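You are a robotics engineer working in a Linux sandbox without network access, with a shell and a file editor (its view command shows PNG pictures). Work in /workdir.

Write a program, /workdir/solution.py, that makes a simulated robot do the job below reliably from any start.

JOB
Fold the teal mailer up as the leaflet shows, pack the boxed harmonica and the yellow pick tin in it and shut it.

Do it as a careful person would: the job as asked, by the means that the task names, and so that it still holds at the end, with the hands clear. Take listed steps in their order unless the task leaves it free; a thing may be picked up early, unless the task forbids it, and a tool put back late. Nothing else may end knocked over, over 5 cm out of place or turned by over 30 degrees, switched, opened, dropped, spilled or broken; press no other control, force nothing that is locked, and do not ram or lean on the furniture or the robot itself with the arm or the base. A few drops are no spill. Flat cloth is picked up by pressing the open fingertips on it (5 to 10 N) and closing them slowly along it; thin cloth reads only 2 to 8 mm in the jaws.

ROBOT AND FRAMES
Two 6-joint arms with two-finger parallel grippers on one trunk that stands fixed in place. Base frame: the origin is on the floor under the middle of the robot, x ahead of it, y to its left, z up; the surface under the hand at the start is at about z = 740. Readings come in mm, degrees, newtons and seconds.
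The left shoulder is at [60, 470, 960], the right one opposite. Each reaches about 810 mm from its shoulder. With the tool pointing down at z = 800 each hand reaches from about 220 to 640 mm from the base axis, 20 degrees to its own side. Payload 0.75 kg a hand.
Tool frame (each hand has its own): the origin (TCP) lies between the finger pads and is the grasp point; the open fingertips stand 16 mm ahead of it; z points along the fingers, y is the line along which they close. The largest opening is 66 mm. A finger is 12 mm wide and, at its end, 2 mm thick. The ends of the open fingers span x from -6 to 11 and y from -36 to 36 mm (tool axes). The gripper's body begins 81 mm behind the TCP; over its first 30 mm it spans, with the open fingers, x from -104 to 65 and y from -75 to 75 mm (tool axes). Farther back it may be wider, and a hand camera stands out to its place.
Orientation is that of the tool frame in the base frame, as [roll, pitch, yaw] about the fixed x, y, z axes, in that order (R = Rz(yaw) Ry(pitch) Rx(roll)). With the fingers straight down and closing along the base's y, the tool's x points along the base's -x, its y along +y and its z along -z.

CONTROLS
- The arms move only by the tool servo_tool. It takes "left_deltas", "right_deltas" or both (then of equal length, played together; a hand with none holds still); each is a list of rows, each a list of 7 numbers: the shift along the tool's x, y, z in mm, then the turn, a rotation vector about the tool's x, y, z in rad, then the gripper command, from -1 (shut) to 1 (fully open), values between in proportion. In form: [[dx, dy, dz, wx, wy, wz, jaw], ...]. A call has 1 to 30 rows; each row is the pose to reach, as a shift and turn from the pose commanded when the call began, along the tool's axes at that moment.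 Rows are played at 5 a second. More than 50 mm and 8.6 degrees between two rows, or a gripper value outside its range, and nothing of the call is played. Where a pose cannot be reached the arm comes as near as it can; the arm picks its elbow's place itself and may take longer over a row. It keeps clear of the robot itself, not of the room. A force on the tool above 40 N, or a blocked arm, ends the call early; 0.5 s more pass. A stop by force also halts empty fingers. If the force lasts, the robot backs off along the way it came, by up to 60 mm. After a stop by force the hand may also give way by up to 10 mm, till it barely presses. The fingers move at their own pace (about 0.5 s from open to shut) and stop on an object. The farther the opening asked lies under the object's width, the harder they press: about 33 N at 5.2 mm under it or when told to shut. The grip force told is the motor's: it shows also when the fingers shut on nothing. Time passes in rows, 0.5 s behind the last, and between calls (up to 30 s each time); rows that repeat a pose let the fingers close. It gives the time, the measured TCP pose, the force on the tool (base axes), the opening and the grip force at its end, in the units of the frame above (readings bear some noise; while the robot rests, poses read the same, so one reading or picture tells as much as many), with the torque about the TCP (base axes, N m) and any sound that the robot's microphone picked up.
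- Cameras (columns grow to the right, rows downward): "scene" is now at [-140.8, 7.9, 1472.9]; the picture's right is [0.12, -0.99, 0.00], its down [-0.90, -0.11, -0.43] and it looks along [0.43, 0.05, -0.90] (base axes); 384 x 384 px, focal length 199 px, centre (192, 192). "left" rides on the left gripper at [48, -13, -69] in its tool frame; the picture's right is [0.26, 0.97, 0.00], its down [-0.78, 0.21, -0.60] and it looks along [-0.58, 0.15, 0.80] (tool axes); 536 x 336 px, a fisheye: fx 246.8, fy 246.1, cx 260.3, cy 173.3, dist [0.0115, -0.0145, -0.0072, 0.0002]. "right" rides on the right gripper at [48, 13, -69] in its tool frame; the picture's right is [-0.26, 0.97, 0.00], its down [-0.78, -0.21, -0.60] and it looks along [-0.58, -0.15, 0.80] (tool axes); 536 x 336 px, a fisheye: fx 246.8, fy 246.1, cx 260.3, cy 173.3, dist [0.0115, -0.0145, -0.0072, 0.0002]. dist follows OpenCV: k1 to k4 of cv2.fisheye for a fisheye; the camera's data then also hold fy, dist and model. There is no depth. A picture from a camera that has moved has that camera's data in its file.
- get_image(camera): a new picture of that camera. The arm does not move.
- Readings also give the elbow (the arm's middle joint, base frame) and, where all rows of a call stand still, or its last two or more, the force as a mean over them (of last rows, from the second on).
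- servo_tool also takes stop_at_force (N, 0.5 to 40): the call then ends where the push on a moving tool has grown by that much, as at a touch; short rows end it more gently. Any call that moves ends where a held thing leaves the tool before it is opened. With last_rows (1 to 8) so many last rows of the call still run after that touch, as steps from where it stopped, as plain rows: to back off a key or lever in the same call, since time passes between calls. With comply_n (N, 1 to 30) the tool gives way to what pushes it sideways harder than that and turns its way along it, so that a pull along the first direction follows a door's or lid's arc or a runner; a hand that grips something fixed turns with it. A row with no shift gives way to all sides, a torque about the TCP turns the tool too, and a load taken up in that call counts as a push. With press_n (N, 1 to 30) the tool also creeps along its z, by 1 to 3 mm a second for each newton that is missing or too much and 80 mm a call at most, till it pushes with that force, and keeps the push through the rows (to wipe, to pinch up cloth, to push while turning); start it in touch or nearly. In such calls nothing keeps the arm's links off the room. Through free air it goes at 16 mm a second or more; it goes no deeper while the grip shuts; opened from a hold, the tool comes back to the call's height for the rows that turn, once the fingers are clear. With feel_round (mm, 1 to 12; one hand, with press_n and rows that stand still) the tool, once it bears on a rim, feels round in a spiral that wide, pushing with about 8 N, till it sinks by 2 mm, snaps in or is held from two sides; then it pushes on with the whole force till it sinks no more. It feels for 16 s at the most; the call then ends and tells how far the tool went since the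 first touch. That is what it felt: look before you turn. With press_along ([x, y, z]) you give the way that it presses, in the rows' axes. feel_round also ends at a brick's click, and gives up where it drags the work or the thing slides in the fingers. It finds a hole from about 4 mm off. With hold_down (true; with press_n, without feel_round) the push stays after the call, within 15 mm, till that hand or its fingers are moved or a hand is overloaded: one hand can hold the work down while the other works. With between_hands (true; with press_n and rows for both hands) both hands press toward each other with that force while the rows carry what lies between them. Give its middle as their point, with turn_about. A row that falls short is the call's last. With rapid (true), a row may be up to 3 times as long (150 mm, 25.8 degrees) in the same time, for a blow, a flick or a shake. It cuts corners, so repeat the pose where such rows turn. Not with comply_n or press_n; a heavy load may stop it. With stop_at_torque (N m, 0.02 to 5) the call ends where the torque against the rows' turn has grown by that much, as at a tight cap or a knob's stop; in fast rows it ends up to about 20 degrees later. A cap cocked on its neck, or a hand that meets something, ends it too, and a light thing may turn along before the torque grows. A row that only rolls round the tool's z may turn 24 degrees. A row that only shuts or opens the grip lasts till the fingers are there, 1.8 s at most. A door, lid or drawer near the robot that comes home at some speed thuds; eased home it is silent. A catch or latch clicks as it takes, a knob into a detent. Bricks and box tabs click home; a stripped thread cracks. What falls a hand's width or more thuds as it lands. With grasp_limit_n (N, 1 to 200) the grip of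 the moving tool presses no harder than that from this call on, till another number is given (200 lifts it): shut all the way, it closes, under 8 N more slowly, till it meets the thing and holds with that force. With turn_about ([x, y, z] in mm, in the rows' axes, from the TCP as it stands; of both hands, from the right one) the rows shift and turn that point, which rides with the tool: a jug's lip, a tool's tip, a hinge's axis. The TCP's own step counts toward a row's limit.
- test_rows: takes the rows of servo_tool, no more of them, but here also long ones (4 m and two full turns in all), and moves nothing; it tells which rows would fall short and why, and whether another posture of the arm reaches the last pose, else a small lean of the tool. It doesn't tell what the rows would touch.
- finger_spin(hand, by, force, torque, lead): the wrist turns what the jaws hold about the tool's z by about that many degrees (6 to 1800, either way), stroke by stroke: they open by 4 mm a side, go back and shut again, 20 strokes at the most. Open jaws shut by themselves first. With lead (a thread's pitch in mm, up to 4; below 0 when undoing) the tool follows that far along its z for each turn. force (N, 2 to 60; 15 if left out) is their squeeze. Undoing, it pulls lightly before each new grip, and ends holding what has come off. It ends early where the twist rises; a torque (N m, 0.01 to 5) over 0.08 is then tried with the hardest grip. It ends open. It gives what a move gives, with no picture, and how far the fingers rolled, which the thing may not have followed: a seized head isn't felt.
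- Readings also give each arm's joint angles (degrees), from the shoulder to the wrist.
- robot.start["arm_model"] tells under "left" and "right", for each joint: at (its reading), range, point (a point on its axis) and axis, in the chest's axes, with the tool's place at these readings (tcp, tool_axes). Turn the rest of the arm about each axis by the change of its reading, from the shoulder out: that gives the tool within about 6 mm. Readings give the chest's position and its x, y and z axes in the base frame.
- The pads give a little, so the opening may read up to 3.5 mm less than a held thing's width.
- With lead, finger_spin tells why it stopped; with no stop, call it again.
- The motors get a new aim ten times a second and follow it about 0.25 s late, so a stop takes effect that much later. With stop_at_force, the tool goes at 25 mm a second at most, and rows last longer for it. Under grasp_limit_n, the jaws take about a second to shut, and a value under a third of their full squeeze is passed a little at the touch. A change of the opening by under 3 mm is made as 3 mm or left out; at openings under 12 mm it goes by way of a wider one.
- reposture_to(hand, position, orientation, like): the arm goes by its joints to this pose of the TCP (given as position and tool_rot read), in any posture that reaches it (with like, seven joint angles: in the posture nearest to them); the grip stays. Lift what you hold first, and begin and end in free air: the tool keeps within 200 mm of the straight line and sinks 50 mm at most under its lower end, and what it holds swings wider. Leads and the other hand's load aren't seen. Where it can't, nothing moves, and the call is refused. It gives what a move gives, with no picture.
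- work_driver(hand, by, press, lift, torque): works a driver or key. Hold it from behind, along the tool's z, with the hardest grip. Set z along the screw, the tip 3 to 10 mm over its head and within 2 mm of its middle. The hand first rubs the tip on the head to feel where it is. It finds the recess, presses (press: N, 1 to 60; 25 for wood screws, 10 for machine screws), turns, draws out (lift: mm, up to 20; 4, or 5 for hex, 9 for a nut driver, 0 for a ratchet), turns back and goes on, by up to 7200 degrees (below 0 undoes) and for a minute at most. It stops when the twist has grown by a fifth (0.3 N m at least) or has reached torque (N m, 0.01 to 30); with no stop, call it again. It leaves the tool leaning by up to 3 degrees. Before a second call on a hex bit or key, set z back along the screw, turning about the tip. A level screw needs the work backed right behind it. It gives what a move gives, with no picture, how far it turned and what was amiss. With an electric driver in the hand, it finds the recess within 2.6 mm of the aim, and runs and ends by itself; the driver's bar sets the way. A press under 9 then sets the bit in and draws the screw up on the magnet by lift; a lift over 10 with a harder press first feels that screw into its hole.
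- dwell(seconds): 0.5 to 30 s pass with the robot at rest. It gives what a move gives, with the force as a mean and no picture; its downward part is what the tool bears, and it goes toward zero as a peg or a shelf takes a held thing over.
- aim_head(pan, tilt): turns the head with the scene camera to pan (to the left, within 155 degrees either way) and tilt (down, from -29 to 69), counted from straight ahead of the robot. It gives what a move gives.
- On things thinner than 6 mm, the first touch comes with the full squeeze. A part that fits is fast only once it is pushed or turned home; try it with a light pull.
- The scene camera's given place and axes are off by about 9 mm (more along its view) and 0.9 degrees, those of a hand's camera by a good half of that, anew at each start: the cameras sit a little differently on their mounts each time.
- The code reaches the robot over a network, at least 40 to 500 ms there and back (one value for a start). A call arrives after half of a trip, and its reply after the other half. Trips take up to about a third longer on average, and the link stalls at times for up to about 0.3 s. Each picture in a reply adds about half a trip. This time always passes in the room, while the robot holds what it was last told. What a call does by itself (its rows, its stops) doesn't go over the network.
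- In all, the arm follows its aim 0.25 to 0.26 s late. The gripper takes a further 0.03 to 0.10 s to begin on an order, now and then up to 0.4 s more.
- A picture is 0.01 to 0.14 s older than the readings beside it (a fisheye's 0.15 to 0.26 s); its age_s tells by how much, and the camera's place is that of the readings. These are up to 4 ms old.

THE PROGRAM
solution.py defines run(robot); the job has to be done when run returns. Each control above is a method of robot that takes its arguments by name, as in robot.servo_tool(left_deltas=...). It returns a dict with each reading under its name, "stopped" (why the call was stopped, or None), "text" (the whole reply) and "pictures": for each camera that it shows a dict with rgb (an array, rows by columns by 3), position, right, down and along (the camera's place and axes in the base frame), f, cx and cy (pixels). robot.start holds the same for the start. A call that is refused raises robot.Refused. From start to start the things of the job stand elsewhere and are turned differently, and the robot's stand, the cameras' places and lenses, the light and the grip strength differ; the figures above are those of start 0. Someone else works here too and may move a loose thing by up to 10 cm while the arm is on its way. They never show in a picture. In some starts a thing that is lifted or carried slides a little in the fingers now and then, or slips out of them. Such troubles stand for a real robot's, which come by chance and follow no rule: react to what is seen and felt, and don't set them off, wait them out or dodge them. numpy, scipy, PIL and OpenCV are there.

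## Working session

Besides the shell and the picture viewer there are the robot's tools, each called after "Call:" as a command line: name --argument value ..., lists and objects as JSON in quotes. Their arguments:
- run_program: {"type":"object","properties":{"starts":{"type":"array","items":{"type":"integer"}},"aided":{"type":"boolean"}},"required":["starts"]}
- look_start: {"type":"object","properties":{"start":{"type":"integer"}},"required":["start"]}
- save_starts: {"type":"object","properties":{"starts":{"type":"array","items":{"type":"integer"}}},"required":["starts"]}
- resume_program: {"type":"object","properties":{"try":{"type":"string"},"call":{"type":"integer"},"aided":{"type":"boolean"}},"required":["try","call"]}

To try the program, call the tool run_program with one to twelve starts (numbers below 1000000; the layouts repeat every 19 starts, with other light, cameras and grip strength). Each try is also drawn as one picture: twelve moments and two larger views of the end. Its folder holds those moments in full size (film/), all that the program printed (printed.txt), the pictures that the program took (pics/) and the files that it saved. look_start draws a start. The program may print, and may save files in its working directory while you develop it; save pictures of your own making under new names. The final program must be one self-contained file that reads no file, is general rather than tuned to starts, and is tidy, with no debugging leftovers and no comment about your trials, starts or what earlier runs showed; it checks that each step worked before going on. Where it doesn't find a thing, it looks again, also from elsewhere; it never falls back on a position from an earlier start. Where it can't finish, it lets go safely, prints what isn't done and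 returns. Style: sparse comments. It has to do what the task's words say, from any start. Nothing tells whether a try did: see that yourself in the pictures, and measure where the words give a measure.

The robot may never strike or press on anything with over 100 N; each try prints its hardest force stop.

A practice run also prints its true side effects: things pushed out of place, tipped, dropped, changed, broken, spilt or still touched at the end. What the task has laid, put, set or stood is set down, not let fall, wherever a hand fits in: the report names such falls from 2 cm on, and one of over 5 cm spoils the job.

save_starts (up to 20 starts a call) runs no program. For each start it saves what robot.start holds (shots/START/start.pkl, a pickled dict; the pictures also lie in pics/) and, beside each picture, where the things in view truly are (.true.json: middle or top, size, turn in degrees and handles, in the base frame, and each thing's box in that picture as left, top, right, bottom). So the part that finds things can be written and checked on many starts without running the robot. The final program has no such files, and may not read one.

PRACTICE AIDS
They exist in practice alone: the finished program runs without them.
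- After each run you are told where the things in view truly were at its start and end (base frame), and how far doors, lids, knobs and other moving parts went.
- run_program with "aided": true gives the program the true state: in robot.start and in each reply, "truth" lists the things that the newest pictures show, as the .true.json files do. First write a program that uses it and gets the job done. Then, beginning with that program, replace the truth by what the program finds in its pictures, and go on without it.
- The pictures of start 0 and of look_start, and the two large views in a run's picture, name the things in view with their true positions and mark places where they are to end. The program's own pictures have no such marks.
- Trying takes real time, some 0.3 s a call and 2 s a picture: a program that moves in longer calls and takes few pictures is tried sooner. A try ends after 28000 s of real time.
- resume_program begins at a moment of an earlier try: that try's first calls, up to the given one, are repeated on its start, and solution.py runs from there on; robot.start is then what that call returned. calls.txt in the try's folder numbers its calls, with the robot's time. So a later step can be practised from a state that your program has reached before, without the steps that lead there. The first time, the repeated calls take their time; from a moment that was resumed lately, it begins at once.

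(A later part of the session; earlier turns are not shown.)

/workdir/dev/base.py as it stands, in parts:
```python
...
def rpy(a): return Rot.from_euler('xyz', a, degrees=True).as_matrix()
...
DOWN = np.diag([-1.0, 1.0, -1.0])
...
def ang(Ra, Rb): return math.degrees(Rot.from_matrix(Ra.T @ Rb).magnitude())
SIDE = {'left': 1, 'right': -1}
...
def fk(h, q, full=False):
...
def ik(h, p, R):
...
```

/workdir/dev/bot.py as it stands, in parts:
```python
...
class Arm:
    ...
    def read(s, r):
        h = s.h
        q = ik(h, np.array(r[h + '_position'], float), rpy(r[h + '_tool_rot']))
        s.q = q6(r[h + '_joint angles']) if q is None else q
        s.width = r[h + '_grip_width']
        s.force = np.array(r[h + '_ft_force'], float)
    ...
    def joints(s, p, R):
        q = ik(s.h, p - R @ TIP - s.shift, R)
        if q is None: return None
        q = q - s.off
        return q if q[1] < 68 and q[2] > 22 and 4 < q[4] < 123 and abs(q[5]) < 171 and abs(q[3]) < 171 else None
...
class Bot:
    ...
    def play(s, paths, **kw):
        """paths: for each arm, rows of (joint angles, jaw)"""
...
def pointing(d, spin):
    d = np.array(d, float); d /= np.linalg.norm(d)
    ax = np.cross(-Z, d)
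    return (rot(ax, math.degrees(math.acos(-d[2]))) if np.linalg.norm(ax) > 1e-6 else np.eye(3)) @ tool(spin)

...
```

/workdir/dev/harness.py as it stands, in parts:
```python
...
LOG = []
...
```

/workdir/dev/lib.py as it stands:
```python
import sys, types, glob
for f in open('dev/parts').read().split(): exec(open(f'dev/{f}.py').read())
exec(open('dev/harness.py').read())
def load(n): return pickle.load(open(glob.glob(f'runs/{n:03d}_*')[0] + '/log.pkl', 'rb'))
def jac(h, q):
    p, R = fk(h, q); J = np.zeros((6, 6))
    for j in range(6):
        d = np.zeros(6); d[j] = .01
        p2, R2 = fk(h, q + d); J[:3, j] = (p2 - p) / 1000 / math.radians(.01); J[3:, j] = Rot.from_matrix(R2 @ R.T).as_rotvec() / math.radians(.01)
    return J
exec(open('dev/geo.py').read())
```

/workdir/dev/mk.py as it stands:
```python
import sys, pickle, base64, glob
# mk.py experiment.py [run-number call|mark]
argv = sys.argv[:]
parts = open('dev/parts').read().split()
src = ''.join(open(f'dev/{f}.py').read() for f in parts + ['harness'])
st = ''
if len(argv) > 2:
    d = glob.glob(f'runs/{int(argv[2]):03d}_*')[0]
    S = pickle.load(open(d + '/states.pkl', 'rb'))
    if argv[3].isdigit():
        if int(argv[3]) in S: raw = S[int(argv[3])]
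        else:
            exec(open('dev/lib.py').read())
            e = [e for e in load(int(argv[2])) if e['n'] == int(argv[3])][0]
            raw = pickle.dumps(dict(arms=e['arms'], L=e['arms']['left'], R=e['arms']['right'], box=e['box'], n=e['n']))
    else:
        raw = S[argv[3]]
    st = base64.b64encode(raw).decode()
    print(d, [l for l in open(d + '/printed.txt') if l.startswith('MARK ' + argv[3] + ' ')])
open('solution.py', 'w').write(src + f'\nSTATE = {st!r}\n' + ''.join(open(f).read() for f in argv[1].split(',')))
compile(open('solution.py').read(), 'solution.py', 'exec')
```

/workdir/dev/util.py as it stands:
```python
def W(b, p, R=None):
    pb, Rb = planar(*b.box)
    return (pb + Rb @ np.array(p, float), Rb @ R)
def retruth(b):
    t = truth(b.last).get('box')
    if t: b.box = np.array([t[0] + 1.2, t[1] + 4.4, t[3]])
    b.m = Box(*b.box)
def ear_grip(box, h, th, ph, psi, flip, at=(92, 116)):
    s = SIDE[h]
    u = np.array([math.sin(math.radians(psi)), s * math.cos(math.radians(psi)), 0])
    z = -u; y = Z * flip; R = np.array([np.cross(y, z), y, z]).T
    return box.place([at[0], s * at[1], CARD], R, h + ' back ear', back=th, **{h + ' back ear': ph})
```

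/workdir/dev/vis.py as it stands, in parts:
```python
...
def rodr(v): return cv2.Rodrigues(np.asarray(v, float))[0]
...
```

```bash
cd /workdir; cat > dev/e15.py <<'E'
def main(b):
    rng = np.random.default_rng(1)
    def rnd(a):
        while True:
            p = np.array([rng.uniform(270, 470), a.side * rng.uniform(150, 380), rng.uniform(850, 930)])
            d = np.array([rng.uniform(-.3, .9), -a.side * rng.uniform(-.3, 1.3), -1])
            R = pointing(d, rng.uniform(-150, 150) - a.side * 50)
            q = a.joints(p, R)
            if q is not None and q[4] > 15 and abs(q[5]) < 160 and q[1] < 62: return q
    cur = {a: a.q.copy() for a in b.arms.values()}
    for k in range(45):
        if k % 3 == 0: T = {a: rnd(a) for a in cur}
        else: T = {a: cur[a] + rng.choice([-1, 1], 6) * rng.uniform(1.5, 3, 6) for a in cur}
        n = 1
        while True:
            paths = {a: [cur[a] + (T[a] - cur[a]) * i / n for i in range(n + 1)] for a in cur}
            poses = [[fk(a.h, q) for q in path] for a, path in paths.items()]
            if all(np.linalg.norm(u[0] - v[0]) < 38 and ang(u[1], v[1]) < 7.5 for P in poses for u, v in zip(P, P[1:])): break
            n += 1
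        n = max(n, 3)
        b.play({a: [(cur[a] + (T[a] - cur[a]) * min(i, n) / n, 1) for i in range(1, n + 3)] for a in cur})
        LOG[-1]['way'] = {a.h: T[a] - cur[a] for a in cur}
        cur = T
E
python3 dev/mk.py dev/util.py,dev/e15.py
```

```text
(no output)
```

Call:
run_program --starts '[4,5,6]' --aided true

```text
start 4: the program ran to its end; ended at 149 s after 50 calls; force stops 0; side effects: none; picture: runs/018_start4/film.png
truly, at the start (base frame, mm): teal mailer middle [334.0, 8.0, 741.0], turned -81.0 degrees; boxed harmonica middle [427.0, 414.0, 750.0], turned -150.0 degrees; teal mailer inside top [338.0, 9.0, 743.0], turned -81.0 degrees; yellow pick tin middle [335.0, -280.0, 748.0], turned -90.0 degrees; teal mailer right front ear middle [269.0, -111.0, 741.0], turned to -0.0 degrees (shut 90.0, open 0.0); teal mailer left inner wall middle [306.0, 192.0, 741.0], turned to 0.0 degrees (shut 90.0, open 0.0); teal mailer left wall top middle [311.0, 160.0, 741.0], turned to 0.0 degrees (shut 90.0, open 0.0); teal mailer front wall middle [252.0, -4.0, 741.0], turned to 0.0 degrees (shut 90.0, open 0.0); teal mailer right outer wall middle [352.0, -109.0, 741.0], turned to -0.0 degrees (shut 90.0, open 0.0); teal mailer left back ear middle [399.0, 128.0, 741.0], turned to 0.0 degrees (shut 90.0, open 0.0); teal mailer left outer wall middle [316.0, 126.0, 741.0], turned to -0.0 degrees (shut 90.0, open 0.0); teal mailer right wall top middle [358.0, -143.0, 741.0], turned to 0.0 degrees (shut 90.0, open 0.0); teal mailer right inner wall middle [363.0, -176.0, 741.0], turned to 0.0 degrees (shut 90.0, open 0.0); teal mailer left lid wing middle [484.0, 132.0, 741.0], turned to 0.0 degrees (shut 90.0, open 0.0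); teal mailer right back ear middle [432.0, -86.0, 741.0], turned to 0.0 degrees (shut 90.0, open 0.0); teal mailer left front ear middle [236.0, 103.0, 741.0], turned to -0.0 degrees (shut 90.0, open 0.0)
truly, at the end (base frame, mm): teal mailer middle [334.0, 8.0, 741.0], turned -81.0 degrees; boxed harmonica middle [427.0, 414.0, 750.0], turned -150.0 degrees; teal mailer inside top [338.0, 9.0, 743.0], turned -81.0 degrees; yellow pick tin middle [335.0, -280.0, 748.0], turned -90.0 degrees; teal mailer left inner wall middle [306.0, 192.0, 741.0], turned to 0.0 degrees (shut 90.0, open 0.0); teal mailer left wall top middle [311.0, 160.0, 741.0], turned to 0.0 degrees (shut 90.0, open 0.0); teal mailer left outer wall middle [316.0, 126.0, 741.0], turned to -0.0 degrees (shut 90.0, open 0.0); teal mailer left back ear middle [399.0, 128.0, 741.0], turned to 0.0 degrees (shut 90.0, open 0.0); teal mailer left front ear middle [236.0, 103.0, 741.0], turned to -0.0 degrees (shut 90.0, open 0.0); orange t-shirt middle [556.0, -435.0, 776.0], its own corners (two of the hem, then the upper outer ends) [[560.0, -514.0, 745.0], [552.0, -442.0, 745.0], [654.0, -386.0, 745.0], [479.0, -490.0, 745.0]], the middle of its top edge [579.0, -351.0, 749.0], 20% lying open; shirt basket middle [565.0, -438.0, 785.0], turned 0.0 degrees; teal mailer right inner wall middle [363.0, -176.0, 741.0], turned to 0.0 degrees (shut 90.0, open 0.0); teal mailer left lid wing middle [484.0, 132.0, 741.0], turned to 0.0 degrees (shut 90.0, open 0.0); teal mailer right wall top middle [358.0, -143.0, 741.0], turned to 0.0 degrees (shut 90.0, open 0.0); teal mailer back wall middle [417.0, 21.0, 741.0], turned to -0.0 degrees (shut 90.0, open 0.0); teal mailer front wall middle [252.0, -4.0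, 741.0], turned to 0.0 degrees (shut 90.0, open 0.0)
truly, parts that move: teal mailer right front ear turns from 90 (shut) to 0 (open) degrees: -0 at the start, -0 to -0 on the way, -0 at the end; teal mailer left inner wall turns from 90 (shut) to 0 (open) degrees: 0 at the start, 0 to 0 on the way, 0 at the end; teal mailer left wall top turns from 90 (shut) to 0 (open) degrees: 0 at the start, 0 to 0 on the way, 0 at the end; teal mailer front wall turns from 90 (shut) to 0 (open) degrees: 0 at the start, 0 to 0 on the way, 0 at the end; teal mailer right outer wall turns from 90 (shut) to 0 (open) degrees: -0 at the start, -0 to -0 on the way, -0 at the end; teal mailer left back ear turns from 90 (shut) to 0 (open) degrees: 0 at the start, 0 to 0 on the way, 0 at the end; teal mailer left outer wall turns from 90 (shut) to 0 (open) degrees: -0 at the start, -0 to -0 on the way, -0 at the end; teal mailer right wall top turns from 90 (shut) to 0 (open) degrees: 0 at the start, 0 to 0 on the way, 0 at the end

start 5: the program ran to its end; ended at 158 s after 50 calls; force stops 0; side effects: none; picture: runs/018_start5/film.png
truly, at the start (base frame, mm): teal mailer middle [349.0, -68.0, 741.0], turned -124.0 degrees; boxed harmonica middle [449.0, 317.0, 750.0], turned -4.0 degrees; teal mailer inside top [353.0, -70.0, 743.0], turned -124.0 degrees; yellow pick tin middle [335.0, -280.0, 748.0], turned -90.0 degrees; teal mailer left front ear middle [342.0, 68.0, 741.0], turned to -0.0 degrees (shut 90.0, open 0.0); teal mailer left outer wall middle [416.0, 31.0, 741.0], turned to -0.0 degrees (shut 90.0, open 0.0); teal mailer left wall top middle [435.0, 59.0, 741.0], turned to 0.0 degrees (shut 90.0, open 0.0); teal mailer left inner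 wall middle [454.0, 86.0, 741.0], turned to 0.0 degrees (shut 90.0, open 0.0); teal mailer front wall middle [280.0, -21.0, 741.0], turned to 0.0 degrees (shut 90.0, open 0.0); teal mailer right back ear middle [357.0, -204.0, 741.0], turned to 0.0 degrees (shut 90.0, open 0.0); teal mailer left back ear middle [479.0, -24.0, 741.0], turned to 0.0 degrees (shut 90.0, open 0.0); teal mailer right lid wing middle [431.0, -244.0, 741.0], turned to 0.0 degrees (shut 90.0, open 0.0); teal mailer right outer wall middle [282.0, -166.0, 741.0], turned to -0.0 degrees (shut 90.0, open 0.0); teal mailer right wall top middle [263.0, -194.0, 741.0], turned to 0.0 degrees (shut 90.0, open 0.0); teal mailer back wall middle [419.0, -115.0, 741.0], turned to -0.0 degrees (shut 90.0, open 0.0); teal mailer right inner wall middle [245.0, -222.0, 741.0], turned to 0.0 degrees (shut 90.0, open 0.0)
truly, at the end (base frame, mm): teal mailer middle [349.0, -68.0, 741.0], turned -124.0 degrees; boxed harmonica middle [449.0, 317.0, 750.0], turned -4.0 degrees; teal mailer inside top [353.0, -70.0, 743.0], turned -124.0 degrees; yellow pick tin middle [335.0, -280.0, 748.0], turned -90.0 degrees; teal mailer right lid wing middle [431.0, -244.0, 741.0], turned to 0.0 degrees (shut 90.0, open 0.0); teal mailer right back ear middle [357.0, -204.0, 741.0], turned to 0.0 degrees (shut 90.0, open 0.0); orange t-shirt middle [556.0, -435.0, 776.0], its own corners (two of the hem, then the upper outer ends) [[560.0, -514.0, 745.0], [552.0, -442.0, 745.0], [654.0, -386.0, 745.0], [479.0, -490.0, 745.0]], the middle of its top edge [578.0, -351.0, 749.0], 20% lying open; shirt basket middle [565.0, -438.0, 785.0], turned 0.0 degrees; teal mailer right inner wall middle [245.0, -222.0, 741.0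], turned to 0.0 degrees (shut 90.0, open 0.0); teal mailer left front ear middle [342.0, 68.0, 741.0], turned to -0.0 degrees (shut 90.0, open 0.0); teal mailer right wall top middle [263.0, -194.0, 741.0], turned to 0.0 degrees (shut 90.0, open 0.0); teal mailer right outer wall middle [282.0, -166.0, 741.0], turned to -0.0 degrees (shut 90.0, open 0.0); teal mailer lid middle [487.0, -161.0, 741.0], turned to -0.0 degrees (shut 90.0, open 0.0); teal mailer left inner wall middle [454.0, 86.0, 741.0], turned to 0.0 degrees (shut 90.0, open 0.0); teal mailer tuck flap middle [552.0, -205.0, 741.0], turned to -0.0 degrees (shut 90.0, open 0.0); teal mailer left wall top middle [435.0, 59.0, 741.0], turned to 0.0 degrees (shut 90.0, open 0.0)
truly, parts that move: teal mailer left front ear turns from 90 (shut) to 0 (open) degrees: -0 at the start, -0 to -0 on the way, -0 at the end; teal mailer left outer wall turns from 90 (shut) to 0 (open) degrees: -0 at the start, -0 to -0 on the way, -0 at the end; teal mailer left wall top turns from 90 (shut) to 0 (open) degrees: 0 at the start, 0 to 0 on the way, 0 at the end; teal mailer left inner wall turns from 90 (shut) to 0 (open) degrees: 0 at the start, 0 to 0 on the way, 0 at the end; teal mailer front wall turns from 90 (shut) to 0 (open) degrees: 0 at the start, 0 to 0 on the way, 0 at the end; teal mailer right back ear turns from 90 (shut) to 0 (open) degrees: 0 at the start, 0 to 0 on the way, 0 at the end; teal mailer left back ear turns from 90 (shut) to 0 (open) degrees: 0 at the start, 0 to 0 on the way, 0 at the end; teal mailer right lid wing turns from 90 (shut) to 0 (open) degrees: 0 at the start, 0 to 0 on the way, 0 at the end

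start 6: the program ran to its end; ended at 154 s after 50 calls; force stops 0; side effects: none; picture: runs/018_start6/film.png
truly, at the start (base frame, mm): teal mailer middle [282.0, 35.0, 741.0], turned -59.0 degrees; boxed harmonica middle [424.0, 349.0, 750.0], turned 159.0 degrees; teal mailer inside top [286.0, 37.0, 743.0], turned -59.0 degrees; yellow pick tin middle [335.0, -280.0, 748.0], turned -90.0 degrees; teal mailer right wall top middle [362.0, -96.0, 741.0], turned to 0.0 degrees (shut 90.0, open 0.0); teal mailer right inner wall middle [379.0, -125.0, 741.0], turned to 0.0 degrees (shut 90.0, open 0.0); teal mailer right front ear middle [268.0, -101.0, 741.0], turned to -0.0 degrees (shut 90.0, open 0.0); teal mailer right outer wall middle [344.0, -67.0, 741.0], turned to -0.0 degrees (shut 90.0, open 0.0); teal mailer right back ear middle [409.0, -15.0, 741.0], turned to 0.0 degrees (shut 90.0, open 0.0); teal mailer left back ear middle [297.0, 170.0, 741.0], turned to 0.0 degrees (shut 90.0, open 0.0); teal mailer front wall middle [211.0, -9.0, 741.0], turned to 0.0 degrees (shut 90.0, open 0.0); teal mailer left lid wing middle [373.0, 206.0, 741.0], turned to 0.0 degrees (shut 90.0, open 0.0); teal mailer back wall middle [354.0, 78.0, 741.0], turned to -0.0 degrees (shut 90.0, open 0.0); teal mailer left outer wall middle [220.0, 136.0, 741.0], turned to -0.0 degrees (shut 90.0, open 0.0); teal mailer left wall top middle [203.0, 165.0, 741.0], turned to 0.0 degrees (shut 90.0, open 0.0); teal mailer lid middle [425.0, 121.0, 741.0], turned to -0.0 degrees (shut 90.0, open 0.0)
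truly, at the end (base frame, mm): teal mailer middle [282.0, 35.0, 741.0], turned -59.0 degrees; boxed harmonica middle [424.0, 349.0, 750.0], turned 159.0 degrees; teal mailer inside top [286.0, 37.0, 743.0], turned -59.0 degrees; yellow pick tin middle [335.0, -280.0, 748.0], turned -90.0 degrees; teal mailer left back ear middle [297.0, 170.0, 741.0], turned to 0.0 degrees (shut 90.0, open 0.0); teal mailer left lid wing middle [373.0, 206.0, 741.0], turned to 0.0 degrees (shut 90.0, open 0.0); teal mailer left wall top middle [203.0, 165.0, 741.0], turned to 0.0 degrees (shut 90.0, open 0.0); teal mailer left outer wall middle [220.0, 136.0, 741.0], turned to -0.0 degrees (shut 90.0, open 0.0); teal mailer left inner wall middle [186.0, 194.0, 741.0], turned to 0.0 degrees (shut 90.0, open 0.0); orange t-shirt middle [556.0, -435.0, 776.0], its own corners (two of the hem, then the upper outer ends) [[560.0, -514.0, 745.0], [552.0, -442.0, 745.0], [654.0, -386.0, 745.0], [479.0, -490.0, 745.0]], the middle of its top edge [578.0, -351.0, 749.0], 20% lying open; teal mailer back wall middle [354.0, 78.0, 741.0], turned to -0.0 degrees (shut 90.0, open 0.0); teal mailer lid middle [425.0, 121.0, 741.0], turned to -0.0 degrees (shut 90.0, open 0.0); shirt basket middle [565.0, -438.0, 785.0], turned 0.0 degrees; teal mailer tuck flap middle [492.0, 162.0, 741.0], turned to -0.0 degrees (shut 90.0, open 0.0); teal mailer left front ear middle [155.0, 84.0, 741.0], turned to -0.0 degrees (shut 90.0, open 0.0); teal mailer right inner wall middle [379.0, -125.0, 741.0], turned to 0.0 degrees (shut 90.0, open 0.0)
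truly, parts that move: teal mailer right wall top turns from 90 (shut) to 0 (open) degrees: 0 at the start, 0 to 0 on the way, 0 at the end; teal mailer right inner wall turns from 90 (shut) to 0 (open) degrees: 0 at the start, 0 to 0 on the way, 0 at the end; teal mailer right front ear turns from 90 (shut) to 0 (open) degrees: -0 at the start, -0 to -0 on the way, -0 at the end; teal mailer right outer wall turns from 90 (shut) to 0 (open) degrees: -0 at the start, -0 to -0 on the way, -0 at the end; teal mailer right back ear turns from 90 (shut) to 0 (open) degrees: 0 at the start, 0 to 0 on the way, 0 at the end; teal mailer left back ear turns from 90 (shut) to 0 (open) degrees: 0 at the start, 0 to 0 on the way, 0 at the end; teal mailer front wall turns from 90 (shut) to 0 (open) degrees: 0 at the start, 0 to 0 on the way, 0 at the end; teal mailer left lid wing turns from 90 (shut) to 0 (open) degrees: 0 at the start, 0 to 0 on the way, 0 at the end
```

```bash
cd /workdir; cat > dev/fitsag.py <<'E'
exec(open('dev/lib.py').read())
def feats(h, q):
    # gravity torque per joint for unit masses on the links
    def pts(q):
        p, R, sh, el, wr = fk(h, q, True)
        return np.array([el[2] - sh[2], wr[2] - el[2], p[2] - wr[2], 100 * R[2, 0]])
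    return np.array([(pts(q + np.eye(6)[j] * .01) - pts(q)) / math.radians(.01) / 100 for j in range(6)])
for st in (4, 5, 6):
    Lg = pickle.load(open(f'runs/018_start{st}/log.pkl', 'rb'))
    for h in SIDE:
        D = []
        for e in Lg:
            if 'way' not in e: continue
            a = e['arms'][h]; c = ik(h, *a.cmd)
            q = ik(h, np.array(e['r'][h + '_position']), rpy(e['r'][h + '_tool_rot']))
            D.append((c - q, e['way'][h], feats(h, q), q))
        r, w, f, q = map(np.array, zip(*D))
        print(st, h)
        for j in range(6):
            ok = abs(w[:, j]) > 1.4
            cols = {0: [], 1: [0, 1, 2], 2: [1, 2], 3: [2, 3], 4: [2, 3], 5: [3]}[j]
            A = np.c_[np.sign(w[:, j]), np.ones(len(w)), f[:, j][:, cols]][ok]
            x = np.linalg.lstsq(A, r[ok, j], rcond=None)[0]
            x0 = np.linalg.lstsq(A[:, :2], r[ok, j], rcond=None)[0]
            print('  ', j, x.round(3), 'rms', (A @ x - r[ok, j]).std().round(3), 'plain', x0.round(2), (A[:, :2] @ x0 - r[ok, j]).std().round(3))
E
python3 dev/fitsag.py
```

```text
4 left
   0 [ 0.34 -0.04] rms 0.214 plain [ 0.34 -0.04] 0.214
   1 [ 0.43  0.23  0.19  0.12 -0.17] rms 0.145 plain [ 0.42 -0.03] 0.221
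   2 [0.45 0.22 0.13 0.04] rms 0.123 plain [ 0.45 -0.08] 0.128
   3 [ 0.15  0.14 -0.64 -0.06] rms 0.501 plain [ 0.08 -0.12] 0.633
   4 [ 0.14 -0.08 -0.09 -0.05] rms 0.207 plain [ 0.13 -0.11] 0.216
   5 [0.14 0.08 0.03] rms 0.57 plain [0.13 0.08] 0.57
4 right
   0 [ 0.32 -0.01] rms 0.175 plain [ 0.31 -0.01] 0.175
   1 [ 0.51 -0.82  0.35 -0.42 -0.17] rms 0.218 plain [ 0.43 -0.08] 0.325
   2 [ 0.45 -0.33 -0.04  0.09] rms 0.183 plain [ 0.45 -0.27] 0.188
   3 [ 0.14 -0.55 -0.51 -0.12] rms 0.421 plain [ 0.04 -0.72] 0.5
   4 [ 0.16  0.04 -0.37 -0.12] rms 0.239 plain [ 0.09 -0.03] 0.332
   5 [0.39 0.43 0.13] rms 0.459 plain [0.4  0.43] 0.462
5 left
   0 [0.25 0.08] rms 0.167 plain [0.25 0.08] 0.167
   1 [ 0.46 -0.49  0.14 -0.19 -0.46] rms 0.211 plain [0.46 0.12] 0.329
   2 [ 0.48  0.24  0.28 -0.02] rms 0.163 plain [ 0.48 -0.36] 0.185
   3 [ 0.24 -0.35 -0.74 -0.02] rms 0.535 plain [ 0.16 -0.68] 0.699
   4 [ 0.09 -0.07 -0.37  0.2 ] rms 0.237 plain [ 0.01 -0.14] 0.319
   5 [0.2  0.49 0.15] rms 0.702 plain [0.17 0.48] 0.706
5 right
   0 [ 0.32 -0.02] rms 0.149 plain [ 0.31 -0.02] 0.149
   1 [ 0.53 -0.46  0.21 -0.22 -0.02] rms 0.179 plain [ 0.49 -0.11] 0.217
   2 [0.36 0.27 0.14 0.06] rms 0.174 plain [ 0.36 -0.07] 0.18
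   3 [ 0.1  -0.1  -0.56 -0.09] rms 0.341 plain [-0.   -0.28] 0.448
   4 [ 0.11  0.02 -0.2  -0.14] rms 0.205 plain [ 0.06 -0.03] 0.25
   5 [ 0.22  0.18 -0.2 ] rms 0.367 plain [0.21 0.18] 0.375
6 left
   0 [0.32 0.07] rms 0.214 plain [0.32 0.06] 0.214
   1 [ 0.44 -0.08  0.24 -0.04 -0.16] rms 0.196 plain [ 0.43 -0.01] 0.26
   2 [ 0.33  0.42  0.26 -0.05] rms 0.167 plain [ 0.33 -0.13] 0.19
   3 [ 0.35 -0.27 -0.59 -0.16] rms 0.511 plain [ 0.29 -0.49] 0.624
   4 [ 0.12 -0.1  -0.31  0.17] rms 0.253 plain [ 0.06 -0.16] 0.311
   5 [ 0.17  0.33 -0.19] rms 0.583 plain [0.2  0.34] 0.59
6 right
   0 [ 0.36 -0.02] rms 0.229 plain [ 0.37 -0.02] 0.229
   1 [ 0.49 -0.79  0.24 -0.38 -0.12] rms 0.236 plain [ 0.43 -0.07] 0.294
   2 [0.41 0.47 0.23 0.14] rms 0.164 plain [ 0.41 -0.09] 0.182
   3 [ 0.1  -0.32 -0.54 -0.12] rms 0.418 plain [ 0.  -0.5] 0.505
   4 [ 0.07 -0.06 -0.28 -0.18] rms 0.218 plain [ 0.01 -0.12] 0.29
   5 [0.35 0.35 0.03] rms 0.45 plain [0.35 0.35] 0.45
```

```bash
cd /workdir; cat > /tmp/a.py <<'E'
exec(open('dev/lib.py').read())
Lg = pickle.load(open(f'runs/018_start4/log.pkl', 'rb'))
h='left'
for e in [e for e in Lg if 'way' in e][:24]:
    a = e['arms'][h]; c = ik(h, *a.cmd)
    q = ik(h, np.array(e['r'][h + '_position']), rpy(e['r'][h + '_tool_rot']))
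    print(e['way'][h].round(0).astype(int), (c-q), q.round().astype(int))
print(Lg[3]['r']['text'])
E
python3 /tmp/a.py
```

```text
[-28  19  11  47 -19 -88] [-0.26  0.18  0.49  0.02 -0.22 -0.3 ] [ 12  23  98  47  71 -48]
[ 2 -2  3 -3 -3  2] [ 0.41 -1.05  0.44 -0.32 -0.19  0.47] [ 13  22 101  44  68 -47]
[-2 -2  3  2  2 -3] [-0.5  -0.78  0.14 -0.34  0.43  0.16] [ 12  20 104  46  69 -49]
[  46  -33   39 -101  -25   90] [ 0.15 -0.35  0.47  0.18 -0.48 -0.08] [ 58 -14 142 -55  45  41]
[ 2  2 -2 -3  2  2] [ 0.06  0.42 -0.59  0.16 -0.33 -0.14] [ 60 -13 141 -58  47  43]
[ 2  2 -2  3 -2  2] [ 0.3   0.31 -0.4   0.6  -0.08 -0.39] [ 62 -10 139 -55  45  46]
[ -53    8  -15   82    6 -142] [-0.32  0.25 -0.37 -0.47 -0.17  0.06] [  9  -3 124  28  51 -97]
[-3  2  3  3 -2  2] [-0.46  0.22  0.43 -0.55 -0.2   0.45] [  7   0 126  31  49 -96]
[-3  2 -3 -2  2 -2] [-0.49  0.49 -0.79 -0.8  -0.02  0.1 ] [  4   1 125  29  51 -97]
[-11 -15  16  15   9 -21] [-0.31 -0.24  0.21 -0.54  0.02  0.37] [  -7  -13  140   44   60 -118]
[ 3  2  2 -3  2 -3] [ 0.17  0.49  0.26 -0.72  0.03 -0.17] [  -5  -12  142   41   62 -121]
[ 2 -3 -2 -3 -3  2] [ 0.4  -0.37 -0.4  -0.64 -0.23  0.34] [  -3  -14  140   38   59 -119]
[ 56   6   5 -83 -33  50] [ 0.53  0.64  0.3   0.28 -0.12 -0.06] [ 53  -9 145 -46  26 -68]
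[-3  3 -2  2 -2  2] [-0.28  0.52 -0.47  0.5  -0.08 -0.6 ] [ 51  -6 144 -44  24 -66]
[-2 -2  2  2 -2 -2] [-0.56 -0.3   0.4   1.18 -0.36 -1.2 ] [ 49  -6 145 -43  22 -67]
[  9  -4   4 -32  -2  17] [ 0.2  -0.26  0.38  1.   -0.35 -0.88] [ 57 -10 149 -75  20 -50]
[ 3  3  3  3 -3 -2] [ 0.66  0.6   0.55  0.31 -0.18  0.02] [ 59  -8 151 -72  18 -53]
[ 2 -2 -2  3 -2  3] [ 0.98 -0.22 -0.58  1.   -0.01 -0.23] [ 61 -10 150 -70  15 -50]
[-32  19 -13 152  31 172] [-0.21  0.56 -0.43  0.28  0.15  0.46] [ 30   9 137  83  46 122]
[-2 -2  3  3 -2  3] [-0.27 -0.62  0.77  0.55 -0.35  0.28] [ 29   8 139  86  45 124]
[ 3 -2 -2  2  2 -2] [ 0.02 -0.36 -0.41 -0.16  0.37 -0.16] [ 31   5 138  88  47 123]
[  14  -17    4 -102  -24  -63] [-0.09 -0.13  0.26  0.94 -0.24 -1.2 ] [ 45 -12 142 -15  23  61]
[-3  3  3  2  2 -2] [-0.64  0.22  0.25  1.14  0.65 -1.19] [ 43 -10 145 -13  24  59]
[-2  3 -3 -2 -2 -3] [-0.31  0.62 -0.52 -0.17 -0.3  -0.32] [ 41  -7 142 -15  23  55]
time_s: 11.1
left_position: [306.7, 293.4, 928.7]
left_tool_rot: [143.2, 19.3, 118.5]
left_ft_force: [5.5, -6.2, 0.0]
left_mean force: [5.68, -6.14, -0.24]
left_torque: [0.06, 0.06, 0.03]
left_grip_width: 66.1
left_grip_force: 0.1
left_joint angles: [58.2, -14.1, 0.0, 142.4, -55.0, 45.3, 41.2]
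left_elbow: [51.9, 483.0, 1265.1]
right_position: [433.6, -363.2, 911.8]
right_tool_rot: [143.3, -25.2, 151.8]
right_ft_force: [-9.4, 2.0, 0.8]
right_mean force: [-9.13, 1.08, 0.91]
right_torque: [-0.17, -0.01, -0.13]
right_grip_width: 66.1
right_grip_force: 0.0
right_joint angles: [-4.6, 15.3, 0.0, 110.9, 47.4, 68.4, 7.8]
right_elbow: [195.9, -481.2, 1234.1]
left joints allow a turn about the tool's z of: [210.0, -130.0]
right joints allow a turn about the tool's z of: [160.0, -180.0]
chest position: [0.1, 0.0, 960.0]
chest axes: [[1.0, 0.0, 0.0], [0.0, 1.0, 0.0], [0.0, 0.0, 1.0]]
head pan, tilt: [3.6, 61.6]
```

```bash
cd /workdir; cat > /tmp/a.py <<'E'
exec(open('dev/lib.py').read())
Lg = pickle.load(open(f'runs/018_start4/log.pkl', 'rb'))
h='left'
K=np.array([1.3, 3.5, 4.4, 0.75, 2.0, 0.2])
for e in [e for e in Lg if 'way' in e][:24]:
    a = e['arms'][h]; c = ik(h, *a.cmd); r=e['r']
    q = ik(h, np.array(r[h + '_position']), rpy(r[h + '_tool_rot']))
    tau = -jac(h,q).T @ np.r_[r[h+'_mean force'], r[h+'_torque']]
    q2 = q+tau/K
    p,R = fk(h,q2)
    print(np.sign(e['way'][h]).astype(int), tau, (c-q2), a.cmd[0]-p, np.degrees(Rot.from_matrix(a.cmd[1]@R.T).as_rotvec()))
E
python3 /tmp/a.py
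```

```text
[-1  1  1  1 -1 -1] [ 0.1   1.57  1.49 -0.6   0.05 -0.08] [-0.33 -0.27  0.16  0.82 -0.24  0.08] [2.14 0.32 2.7 ] [-0.63 -0.1   0.98]
[ 1 -1  1 -1 -1  1] [ 1.77 -0.45  2.91 -0.43  2.21  0.04] [-0.96 -0.92 -0.23  0.25 -1.3   0.28] [10.39  4.98  6.6 ] [-0.17 -1.93  2.05]
[-1 -1  1  1  1 -1] [ 1.1  -0.74  2.71 -0.55  2.27 -0.09] [-1.35 -0.57 -0.48  0.4  -0.71  0.62] [10.76  6.69  5.79] [-0.25 -1.09  2.45]
[ 1 -1  1 -1 -1  1] [-0.48  0.11  2.61  0.67  1.09  0.02] [ 0.52 -0.38 -0.12 -0.71 -1.02 -0.18] [ 0.08 -6.79  3.15] [-0.8  -0.6  -1.75]
[ 1  1 -1 -1  1  1] [ 1.39 -0.37 -2.66 -0.61 -1.25 -0.05] [-1.01  0.53  0.02  0.96  0.3   0.09] [ 1.57  6.16 -4.19] [0.26 0.86 1.87]
[ 1  1 -1  1 -1  1] [ 1.17 -0.23 -2.14 -0.35 -1.26  0.01] [-0.6   0.38  0.09  1.07  0.55 -0.45] [ 0.22  5.58 -3.87] [0.73 0.85 1.28]
[-1  1 -1  1  1 -1] [-0.99 -0.47 -3.02  0.25 -1.61 -0.01] [ 0.44  0.38  0.32 -0.81  0.64  0.1 ] [-5.43 -0.57 -4.99] [ 0.71  1.2  -1.02]
[-1  1  1  1 -1  1] [-0.32  1.34  1.54 -0.25  0.16  0.15] [-0.22 -0.16  0.08 -0.21 -0.28 -0.31] [0.97 1.94 0.36] [ 0.24 -0.48 -0.08]
[-1  1 -1 -1  1 -1] [-0.87 -0.55 -3.04  0.05 -1.58 -0.15] [ 0.18  0.64 -0.1  -0.86  0.77  0.87] [-3.46  0.38 -4.3 ] [ 0.47  1.52 -0.17]
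[-1 -1  1  1  1 -1] [ 0.61  0.15  2.47 -0.62  1.41 -0.03] [-0.78 -0.28 -0.36  0.29 -0.68  0.53] [5.98 4.12 2.59] [ 0.14 -0.81  1.75]
[ 1  1  1 -1  1 -1] [ 0.52  0.79  1.26 -0.4   0.24 -0.13] [-0.22  0.26 -0.03 -0.18 -0.09  0.51] [ 0.35  1.39 -1.23] [0.18 0.47 0.57]
[ 1 -1 -1 -1 -1  1] [ 0.35 -1.35 -1.62  0.63  0.25 -0.08] [ 0.14  0.02 -0.03 -1.47 -0.35  0.73] [-0.64  3.27 -2.37] [ 1.3   0.16 -0.19]
[ 1  1  1 -1 -1  1] [0.32 1.34 1.6  0.38 0.04 0.07] [ 0.28  0.25 -0.07 -0.24 -0.14 -0.41] [-0.65 -1.7  -0.74] [ 0.32 -0.07 -0.88]
[-1  1 -1  1 -1  1] [-0.01 -0.57 -2.84 -0.33 -0.97  0.04] [-0.27  0.69  0.18  0.94  0.4  -0.79] [-1.67  4.29 -5.45] [0.99 0.96 0.47]
[-1 -1  1  1 -1 -1] [-0.84 -0.25  2.16  0.09  1.17 -0.02] [ 0.08 -0.23 -0.09  1.06 -0.95 -1.09] [-0.72 -4.51  1.57] [-1.05  0.07 -0.67]
[ 1 -1  1 -1 -1  1] [0.11 0.38 2.75 0.42 0.21 0.02] [ 0.11 -0.37 -0.25  0.45 -0.45 -0.97] [-0.46 -3.29  2.83] [-0.4  -0.15 -0.8 ]
[ 1  1  1  1 -1 -1] [ 0.26  0.4   0.86  0.12 -0.07 -0.02] [ 0.47  0.48  0.35  0.15 -0.14  0.1 ] [-3.89  0.99 -4.27] [ 0.53  0.6  -0.34]
[ 1 -1 -1  1 -1  1] [ 0.66 -1.2  -1.36 -0.15 -0.45 -0.04] [ 0.48  0.12 -0.27  1.2   0.21 -0.01] [-1.57 -1.93  0.11] [-0.35  0.51  0.56]
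[-1  1 -1  1  1  1] [-1.44  0.23 -2.2   0.85 -0.94  0.15] [ 0.9   0.49  0.07 -0.85  0.62 -0.31] [-8.66 -2.67 -3.25] [ 0.27  0.31 -2.14]
[-1 -1  1  1 -1  1] [ 0.64 -1.    1.69 -0.36  0.99  0.13] [-0.76 -0.33  0.38  1.04 -0.84 -0.35] [5.89 3.94 0.12] [ 0.1  -0.35  1.87]
[ 1 -1 -1  1  1 -1] [ 0.37 -1.78 -1.55  0.56  0.82  0.  ] [-0.26  0.15 -0.06 -0.9  -0.04 -0.17] [ 0.17  1.93 -2.1 ] [ 0.54 -0.37 -0.52]
[ 1 -1  1 -1 -1 -1] [ 0.4   0.06  2.44  0.17  1.1  -0.04] [-0.39 -0.15 -0.29  0.71 -0.79 -1.01] [ 3.36 -2.52  3.5 ] [-0.93 -0.64 -0.19]
[-1  1  1  1  1 -1] [-0.36  1.24  1.67  0.17  0.59  0.16] [-0.36 -0.14 -0.13  0.9   0.36 -1.97] [0.27 0.8  0.72] [ 0.26  0.12 -0.78]
[-1  1 -1 -1 -1 -1] [-0.24 -0.57 -2.89 -0.37 -1.34 -0.14] [-0.13  0.78  0.14  0.32  0.37  0.4 ] [-2.23  2.69 -5.53] [0.56 1.15 0.78]
```

```bash
cd /workdir; cat > /tmp/a.py <<'E'
exec(open('dev/lib.py').read())
def feats(h, q):
    def pts(q):
        p, R, sh, el, wr = fk(h, q, True)
        return np.array([el[2] - sh[2], wr[2] - el[2], p[2] - wr[2], 100 * R[2, 0]])
    return np.array([(pts(q + np.eye(6)[j] * .01) - pts(q)) / math.radians(.01) / 100 for j in range(6)])
for st in (4, 5, 6):
    Lg = pickle.load(open(f'runs/018_start{st}/log.pkl', 'rb'))
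    S = pickle.load(open(f'shots/{st}/start.pkl','rb'))
    for h in SIDE:
        p0, R0 = np.array(S[h+'_position']), rpy(S[h+'_tool_rot'])
        D = []
        for e in Lg:
            if 'way' not in e: continue
            a = e['arms'][h]
            q = ik(h, np.array(e['r'][h + '_position']), rpy(e['r'][h + '_tool_rot']))
            D.append((a.cmd, q, e['way'][h], feats(h,q)))
        def res(x):
            G = rodr(np.radians(x[3:6]))
            out=[]
            for c,q,w,f in D:
                r = ik(h, p0+x[:3]+G@(c[0]-p0), G@c[1])-q-np.sign(w)*x[6:12]
                r[1]-= f[1,:3]@x[12:15]; r[2]-=f[2,1:3]@x[15:17]; r[3]-=f[3,2:]@x[17:19]; r[4]-=f[4,2:]@x[19:21]; r[5]-=f[5,3]*x[21]
                out.append(r*(abs(w)>1.4))
            return np.array(out)
        x = least_squares(lambda x: res(x).ravel(), np.zeros(22)).x
        print(st,h,x[:3], 'cmd0 rpy', Rot.from_matrix(rodr(np.radians(x[3:6]))@R0).as_euler('xyz',degrees=True), 'slack',x[6:12],'g',x[12:], 'rms',res(x).std(0), p0+x[:3], ik(h,p0+x[:3],DOWN)-ik(h,p0,R0))
E
python3 /tmp/a.py
```

```text
4 left [ 0.71 -0.4   7.73] cmd0 rpy [ 179.96   -0.01 -179.97] slack [0.35 0.43 0.45 0.09 0.13 0.15] g [ 0.34  0.24 -0.06  0.18  0.18  0.33  0.05  0.05  0.12 -0.16] rms [0.17 0.14 0.12 0.28 0.19 0.32] [ 352.41  226.4  1052.63] [-0.01 -0.74 -0.54 -0.02  0.    0.1 ]
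4 right [-0.06  0.   11.42] cmd0 rpy [ 179.75    0.39 -179.67] slack [0.3  0.47 0.44 0.19 0.14 0.35] g [ 0.41  0.25  0.16  0.23  0.13  0.44 -0.07  0.21 -0.1   0.  ] rms [0.12 0.14 0.14 0.2  0.17 0.29] [ 276.74  -82.8  1058.72] [-0.   -0.77 -1.05  0.02  0.57  0.4 ]
5 left [ 0.87 -0.67 10.23] cmd0 rpy [-179.98   -0.03  179.77] slack [0.29 0.44 0.48 0.11 0.11 0.28] g [ 0.31  0.18 -0.01  0.22  0.08  0.24  0.11  0.08  0.08 -0.09] rms [0.13 0.17 0.15 0.32 0.17 0.34] [344.17  81.43 997.73] [-0.04 -0.93 -0.46  0.01  0.03  0.27]
5 right [-0.16  0.15  7.27] cmd0 rpy [ 179.91    0.03 -179.64] slack [0.31 0.51 0.36 0.12 0.09 0.18] g [ 0.27  0.22  0.22  0.14  0.    0.15 -0.02  0.18 -0.12 -0.26] rms [0.11 0.15 0.17 0.19 0.16 0.24] [ 364.84 -202.75 1043.47] [ 0.03 -0.77 -0.35  0.01  0.06  0.33]
6 left [-0.67  0.5   6.52] cmd0 rpy [179.94  -0.09 179.71] slack [0.35 0.42 0.33 0.24 0.15 0.25] g [ 0.34  0.13  0.23  0.14 -0.09  0.06 -0.04  0.07  0.03 -0.32] rms [0.21 0.18 0.17 0.32 0.21 0.38] [ 314.53  161.5  1058.62] [ 0.01 -0.93 -0.01  0.04 -0.2   0.22]
6 right [0.64 0.9  9.52] cmd0 rpy [ 179.9     0.21 -179.73] slack [0.33 0.45 0.41 0.15 0.04 0.32] g [ 0.3   0.21  0.16  0.2   0.05  0.34 -0.08  0.21 -0.2  -0.04] rms [0.19 0.18 0.18 0.23 0.17 0.29] [ 326.94 -134.   1017.62] [ 0.01 -0.82 -0.65  0.    0.19  0.21]
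```

```bash
cd /workdir; cat >> /tmp/a.py <<'E'
        if st==6 and h=='left':
            r=res(x)
            for k in np.argsort([d[1][0] for d in D]):
                c,q,w,f=D[k]
                p,R=fk(h,q); p2,R2=fk(h,q+r[k])
                print(k, q.round(1), np.sign(w).astype(int), r[k], p2-p, np.degrees(Rot.from_matrix(R2@R.T).as_rotvec()))
E
python3 /tmp/a.py | tail -45
```

```text
28 [-15.5   2.5 151.9  78.8  54.3 -47.6] [ 1  1  1  1 -1  1] [-0.12 -0.08  0.15  0.09  0.05  0.02] [-0.47  0.22  0.14] [-0.11  0.07  0.2 ]
29 [-12.6   0.1 151.   81.8  56.7 -45.4] [ 1 -1 -1  1  1  1] [-0.25  0.3   0.06 -0.22 -0.09  0.  ] [-0.7   1.15 -1.93] [0.1  0.38 0.1 ]
9 [  -7.2  -12.9  140.1   44.3   59.8 -118.5] [-1 -1  1  1  1 -1] [-0.25  0.16 -0.15 -0.3   0.15 -0.18] [ 0.27  1.55 -0.39] [ 0.18  0.03 -0.16]
40 [ -5.7   8.4 113.   46.4  75.6   4.1] [-1 -1 -1 -1  1 -1] [-0.16 -0.29  0.26  0.02 -0.17 -0.29] [-0.43  0.93  0.5 ] [ 0.04 -0.35  0.07]
10 [  -5.2  -12.2  141.9   41.4   62.  -121.3] [ 1  1  1 -1  1 -1] [-0.06  0.05 -0.03  0.06 -0.13 -0.17] [ 0.7   0.27 -0.12] [ 0.01 -0.17  0.03]
41 [ -3.7   6.2 115.2  48.   77.3   5.5] [ 1 -1  1  1  1  1] [ 0.    0.16  0.17  0.02 -0.02 -0.08] [-0.79 -0.11 -1.53] [-0.04  0.27 -0.03]
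39 [ -3.4   9.6 115.7  48.1  72.6   6.9] [-1  1 -1  1  1 -1] [-0.08  0.13 -0.02 -0.    0.03 -0.29] [ 0.1   0.44 -0.66] [-0.04 -0.07 -0.14]
11 [  -3.1  -14.1  140.    38.7   59.6 -119.4] [ 1 -1 -1 -1 -1  1] [-0.14  0.06  0.13  0.01 -0.13 -0.19] [-0.15  0.67 -0.86] [ 0.05 -0.01  0.05]
38 [ -0.9   0.2 128.1  35.   41.4 148.1] [-1 -1  1 -1 -1  1] [ 0.21 -0.52  0.24 -0.37 -0.01  0.58] [-1.51 -0.59  1.53] [ 0.15 -0.06  0.07]
37 [  1.5   0.6 126.2  37.1  43.9 146.3] [-1  1  1 -1  1 -1] [-0.11 -0.11 -0.18  0.11  0.02 -0.01] [1.41 0.41 1.73] [-0.1  -0.28  0.16]
36 [  3.3  -1.  123.5  39.   41.4 147.8] [-1 -1  1  1  1  1] [ 0.01 -0.1  -0.   -0.39  0.15  0.28] [-0.7   0.44  0.14] [ 0.19  0.12 -0.06]
8 [  4.    1.5 124.5  29.6  50.6 -97.5] [-1  1 -1 -1  1 -1] [-0.13  0.02 -0.12 -0.13  0.03 -0.06] [0.74 0.94 0.29] [ 0.09 -0.1  -0.01]
7 [  6.5  -0.4 126.5  30.9  48.7 -96. ] [-1  1  1  1 -1  1] [ 0.1   0.17 -0.23 -0.2   0.22 -0.16] [ 0.23 -0.4  -0.09] [ 0.12  0.05 -0.45]
6 [  9.4  -2.9 124.6  28.3  50.4 -97. ] [-1  1 -1  1  1 -1] [-0.19  0.18 -0.54 -0.09  0.39 -0.28] [2.09 0.56 1.51] [ 0.01 -0.12 -0.28]
0 [ 11.4  23.3  98.4  46.9  70.8 -48.6] [-1  1  1  1 -1 -1] [ 0.47  0.28 -0.05  0.03 -0.04  0.26] [-1.62 -3.19 -1.77] [ 0.08  0.37 -0.24]
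2 [ 12.2  19.9 103.8  46.2  69.6 -48.8] [-1 -1  1  1  1 -1] [-0.04 -0.29  0.21  0.16  0.08  0.01] [-0.89  0.02  1.51] [-0.17  0.02  0.08]
1 [ 13.1  22.1 101.5  44.5  67.9 -46.9] [ 1 -1  1 -1 -1  1] [ 0.03  0.01 -0.23 -0.03  0.26  0.32] [ 0.27 -0.43  1.13] [-0.02  0.17  0.04]
32 [ 18.3  -0.4 127.8  56.6  44.8 -57.5] [-1  1 -1  1  1 -1] [ 0.07  0.03 -0.03  0.03 -0.09 -0.04] [ 0.21 -0.38 -0.01] [ 0.01 -0.09 -0.03]
31 [ 19.9  -2.6 129.7  54.6  42.3 -55.3] [-1 -1  1  1 -1 -1] [ 0.11  0.19 -0.01  0.24 -0.07 -0.34] [-0.13 -0.89 -0.8 ] [-0.05 -0.02 -0.18]
30 [ 21.7  -0.  128.9  52.9  45.4 -52.7] [ 1  1 -1 -1 -1 -1] [ 0.04 -0.   -0.17  0.36 -0.28  0.07] [ 1.93 -0.98  1.28] [-0.26 -0.21  0.41]
42 [  22.    -1.8  130.    56.    45.7 -105.1] [ 1 -1  1  1 -1 -1] [-0.34  0.02  0.    0.11  0.11 -0.75] [1.12 1.38 0.12] [-0.06 -0.37 -0.22]
44 [  23.2   -6.6  130.4   56.    50.1 -102.5] [-1 -1  1  1  1  1] [-0.14  0.1  -0.09 -0.14  0.23  0.01] [ 0.2   0.58 -0.23] [ 0.06  0.13 -0.09]
43 [  24.5   -3.6  128.    53.3   47.4 -104. ] [ 1 -1 -1 -1  1  1] [-0.25  0.01 -0.02  0.57  0.1  -0.4 ] [ 1.1  -0.01  1.08] [-0.44 -0.01  0.21]
19 [ 28.7   7.9 138.9  86.7  45.2 124.2] [-1 -1  1  1 -1  1] [-0.06 -0.29  0.18 -0.35 -0.09 -0.12] [-0.78  1.11  0.29] [ 0.17 -0.32 -0.26]
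18 [ 30.6   8.5 137.   83.9  46.4 121.2] [-1  1 -1  1  1  1] [-0.02  0.13  0.07 -0.16  0.09  0.2 ] [-0.93  0.5  -1.1 ] [ 0.14  0.32 -0.04]
20 [ 31.1   5.2 137.8  88.5  46.9 122.6] [ 1 -1 -1  1  1 -1] [-0.24  0.09  0.04 -0.36  0.16 -0.14] [-0.05  1.29 -0.93] [ 0.14 -0.05 -0.22]
26 [ 35.3 -16.6 149.8  92.3  23.3 130.3] [-1  1 -1  1  1 -1] [ 0.45  0.   -0.21 -0.16 -0.43  0.24] [-0.   -1.44  0.69] [ 0.14 -0.22 -0.09]
33 [  38.8    3.1  123.8   20.8   24.3 -115.7] [ 1  1 -1 -1 -1 -1] [ 0.15  0.03 -0.15 -0.39  0.14  0.61] [-0.26 -0.75  0.26] [0.05 0.1  0.1 ]
25 [ 38.9 -18.7 150.6  90.8  19.3 131.8] [-1 -1  1 -1  1  1] [-0.3   0.12  0.14  0.18  0.63 -0.18] [-0.95  0.26 -0.88] [-0.21  0.41 -0.17]
24 [ 39.8 -16.7 148.4  91.9  17.7 130.4] [-1 -1  1  1 -1  1] [ 0.    0.09  0.22  0.83 -0.16 -1.2 ] [-0.09  0.81 -1.41] [ 0.24 -0.26 -0.08]
23 [ 40.5  -7.3 142.3 -13.7  22.8  54.2] [-1  1 -1 -1 -1 -1] [ 0.11 -0.11  0.02 -0.08  0.03  0.36] [-0.29 -0.38  0.48] [-0.12 -0.02  0.16]
34 [  41.     5.3  121.5   17.4   27.3 -113. ] [ 1  1 -1 -1  1  1] [-0.    0.12  0.1   0.09 -0.34  0.01] [ 0.38 -0.04 -0.91] [-0.08 -0.07  0.15]
35 [  42.5    7.5  123.    16.5   25.6 -111.3] [ 1  1  1 -1 -1  1] [ 0.36 -0.01 -0.01 -0.9   0.06  0.99] [-1.25 -0.62 -0.24] [ 0.3  -0.06 -0.06]
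22 [ 42.7 -10.1 144.6 -12.1  24.4  57.8] [-1  1  1  1  1 -1] [-0.17 -0.2  -0.01  0.21  0.04 -0.64] [0.52 0.32 0.98] [-0.01 -0.15 -0.27]
21 [ 44.9 -12.3 141.7 -13.4  22.4  59.2] [ 1 -1  1 -1 -1 -1] [-0.18  0.14 -0.03  0.11  0.13  0.14] [ 0.38  1.02 -0.85] [0.07 0.25 0.39]
14 [ 48.5  -6.3 144.7 -42.6  21.8 -68.2] [-1 -1  1  1 -1 -1] [ 0.05 -0.2   0.01  0.25  0.07 -0.28] [-0.29 -0.17  0.81] [-0.05 -0.03 -0.07]
13 [ 50.5  -5.6 143.7 -44.3  24.  -66.3] [-1  1 -1  1 -1  1] [ 0.15 -0.17  0.08 -0.02 -0.03 -0.42] [-0.7  -0.52  0.56] [ 0.11 -0.12 -0.55]
12 [ 52.7  -8.4 144.7 -45.9  26.2 -68. ] [ 1  1  1 -1 -1  1] [ 0.02 -0.29  0.03  0.27 -0.11 -0.19] [-0.3  -0.67  1.26] [-0.33 -0.04 -0.05]
15 [ 56.8 -10.4 149.  -74.7  19.9 -50.8] [ 1 -1  1 -1 -1  1] [ 0.16  0.26 -0.2   0.1   0.22 -0.1 ] [ 0.23 -0.75 -0.39] [ 0.22 -0.04 -0.02]
3 [ 58.  -14.3 142.5 -54.5  44.9  41. ] [ 1 -1  1 -1 -1  1] [-0.02 -0.    0.17 -0.32 -0.01 -0.04] [ 0.12  0.83 -0.39] [ 0.29 -0.12 -0.21]
16 [ 59.1  -8.4 151.8 -72.6  17.2 -52.6] [ 1  1  1  1 -1 -1] [ 0.48  0.13 -0.23 -0.1   0.45  0.58] [-0.18 -1.62  0.61] [-0.05 -0.17  0.18]
4 [ 59.6 -12.9 141.3 -57.4  46.4  43.2] [ 1  1 -1 -1  1  1] [ 0.11 -0.16  0.05  0.08 -0.03 -0.12] [-0.64 -0.38  0.36] [-0.06  0.01 -0.18]
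17 [ 61.4  -9.6 149.8 -70.8  15.1 -48.8] [ 1 -1 -1  1 -1  1] [ 0.51  0.03  0.14  0.89  0.4  -0.88] [-2.37  0.67 -1.4 ] [ 0.56  0.07 -0.29]
5 [ 62.  -10.4 139.1 -54.3  45.2  44.8] [ 1  1 -1  1 -1  1] [-0.26 -0.39  0.4  -0.52 -0.4   0.13] [0.72 1.37 0.63] [-0.18 -0.29 -0.23]
6 right [0.64 0.9  9.52] cmd0 rpy [ 179.9     0.21 -179.73] slack [0.33 0.45 0.41 0.15 0.04 0.32] g [ 0.3   0.21  0.16  0.2   0.05  0.34 -0.08  0.21 -0.2  -0.04] rms [0.19 0.18 0.18 0.23 0.17 0.29] [ 326.94 -134.   1017.62] [ 0.01 -0.82 -0.65  0.    0.19  0.21]
```

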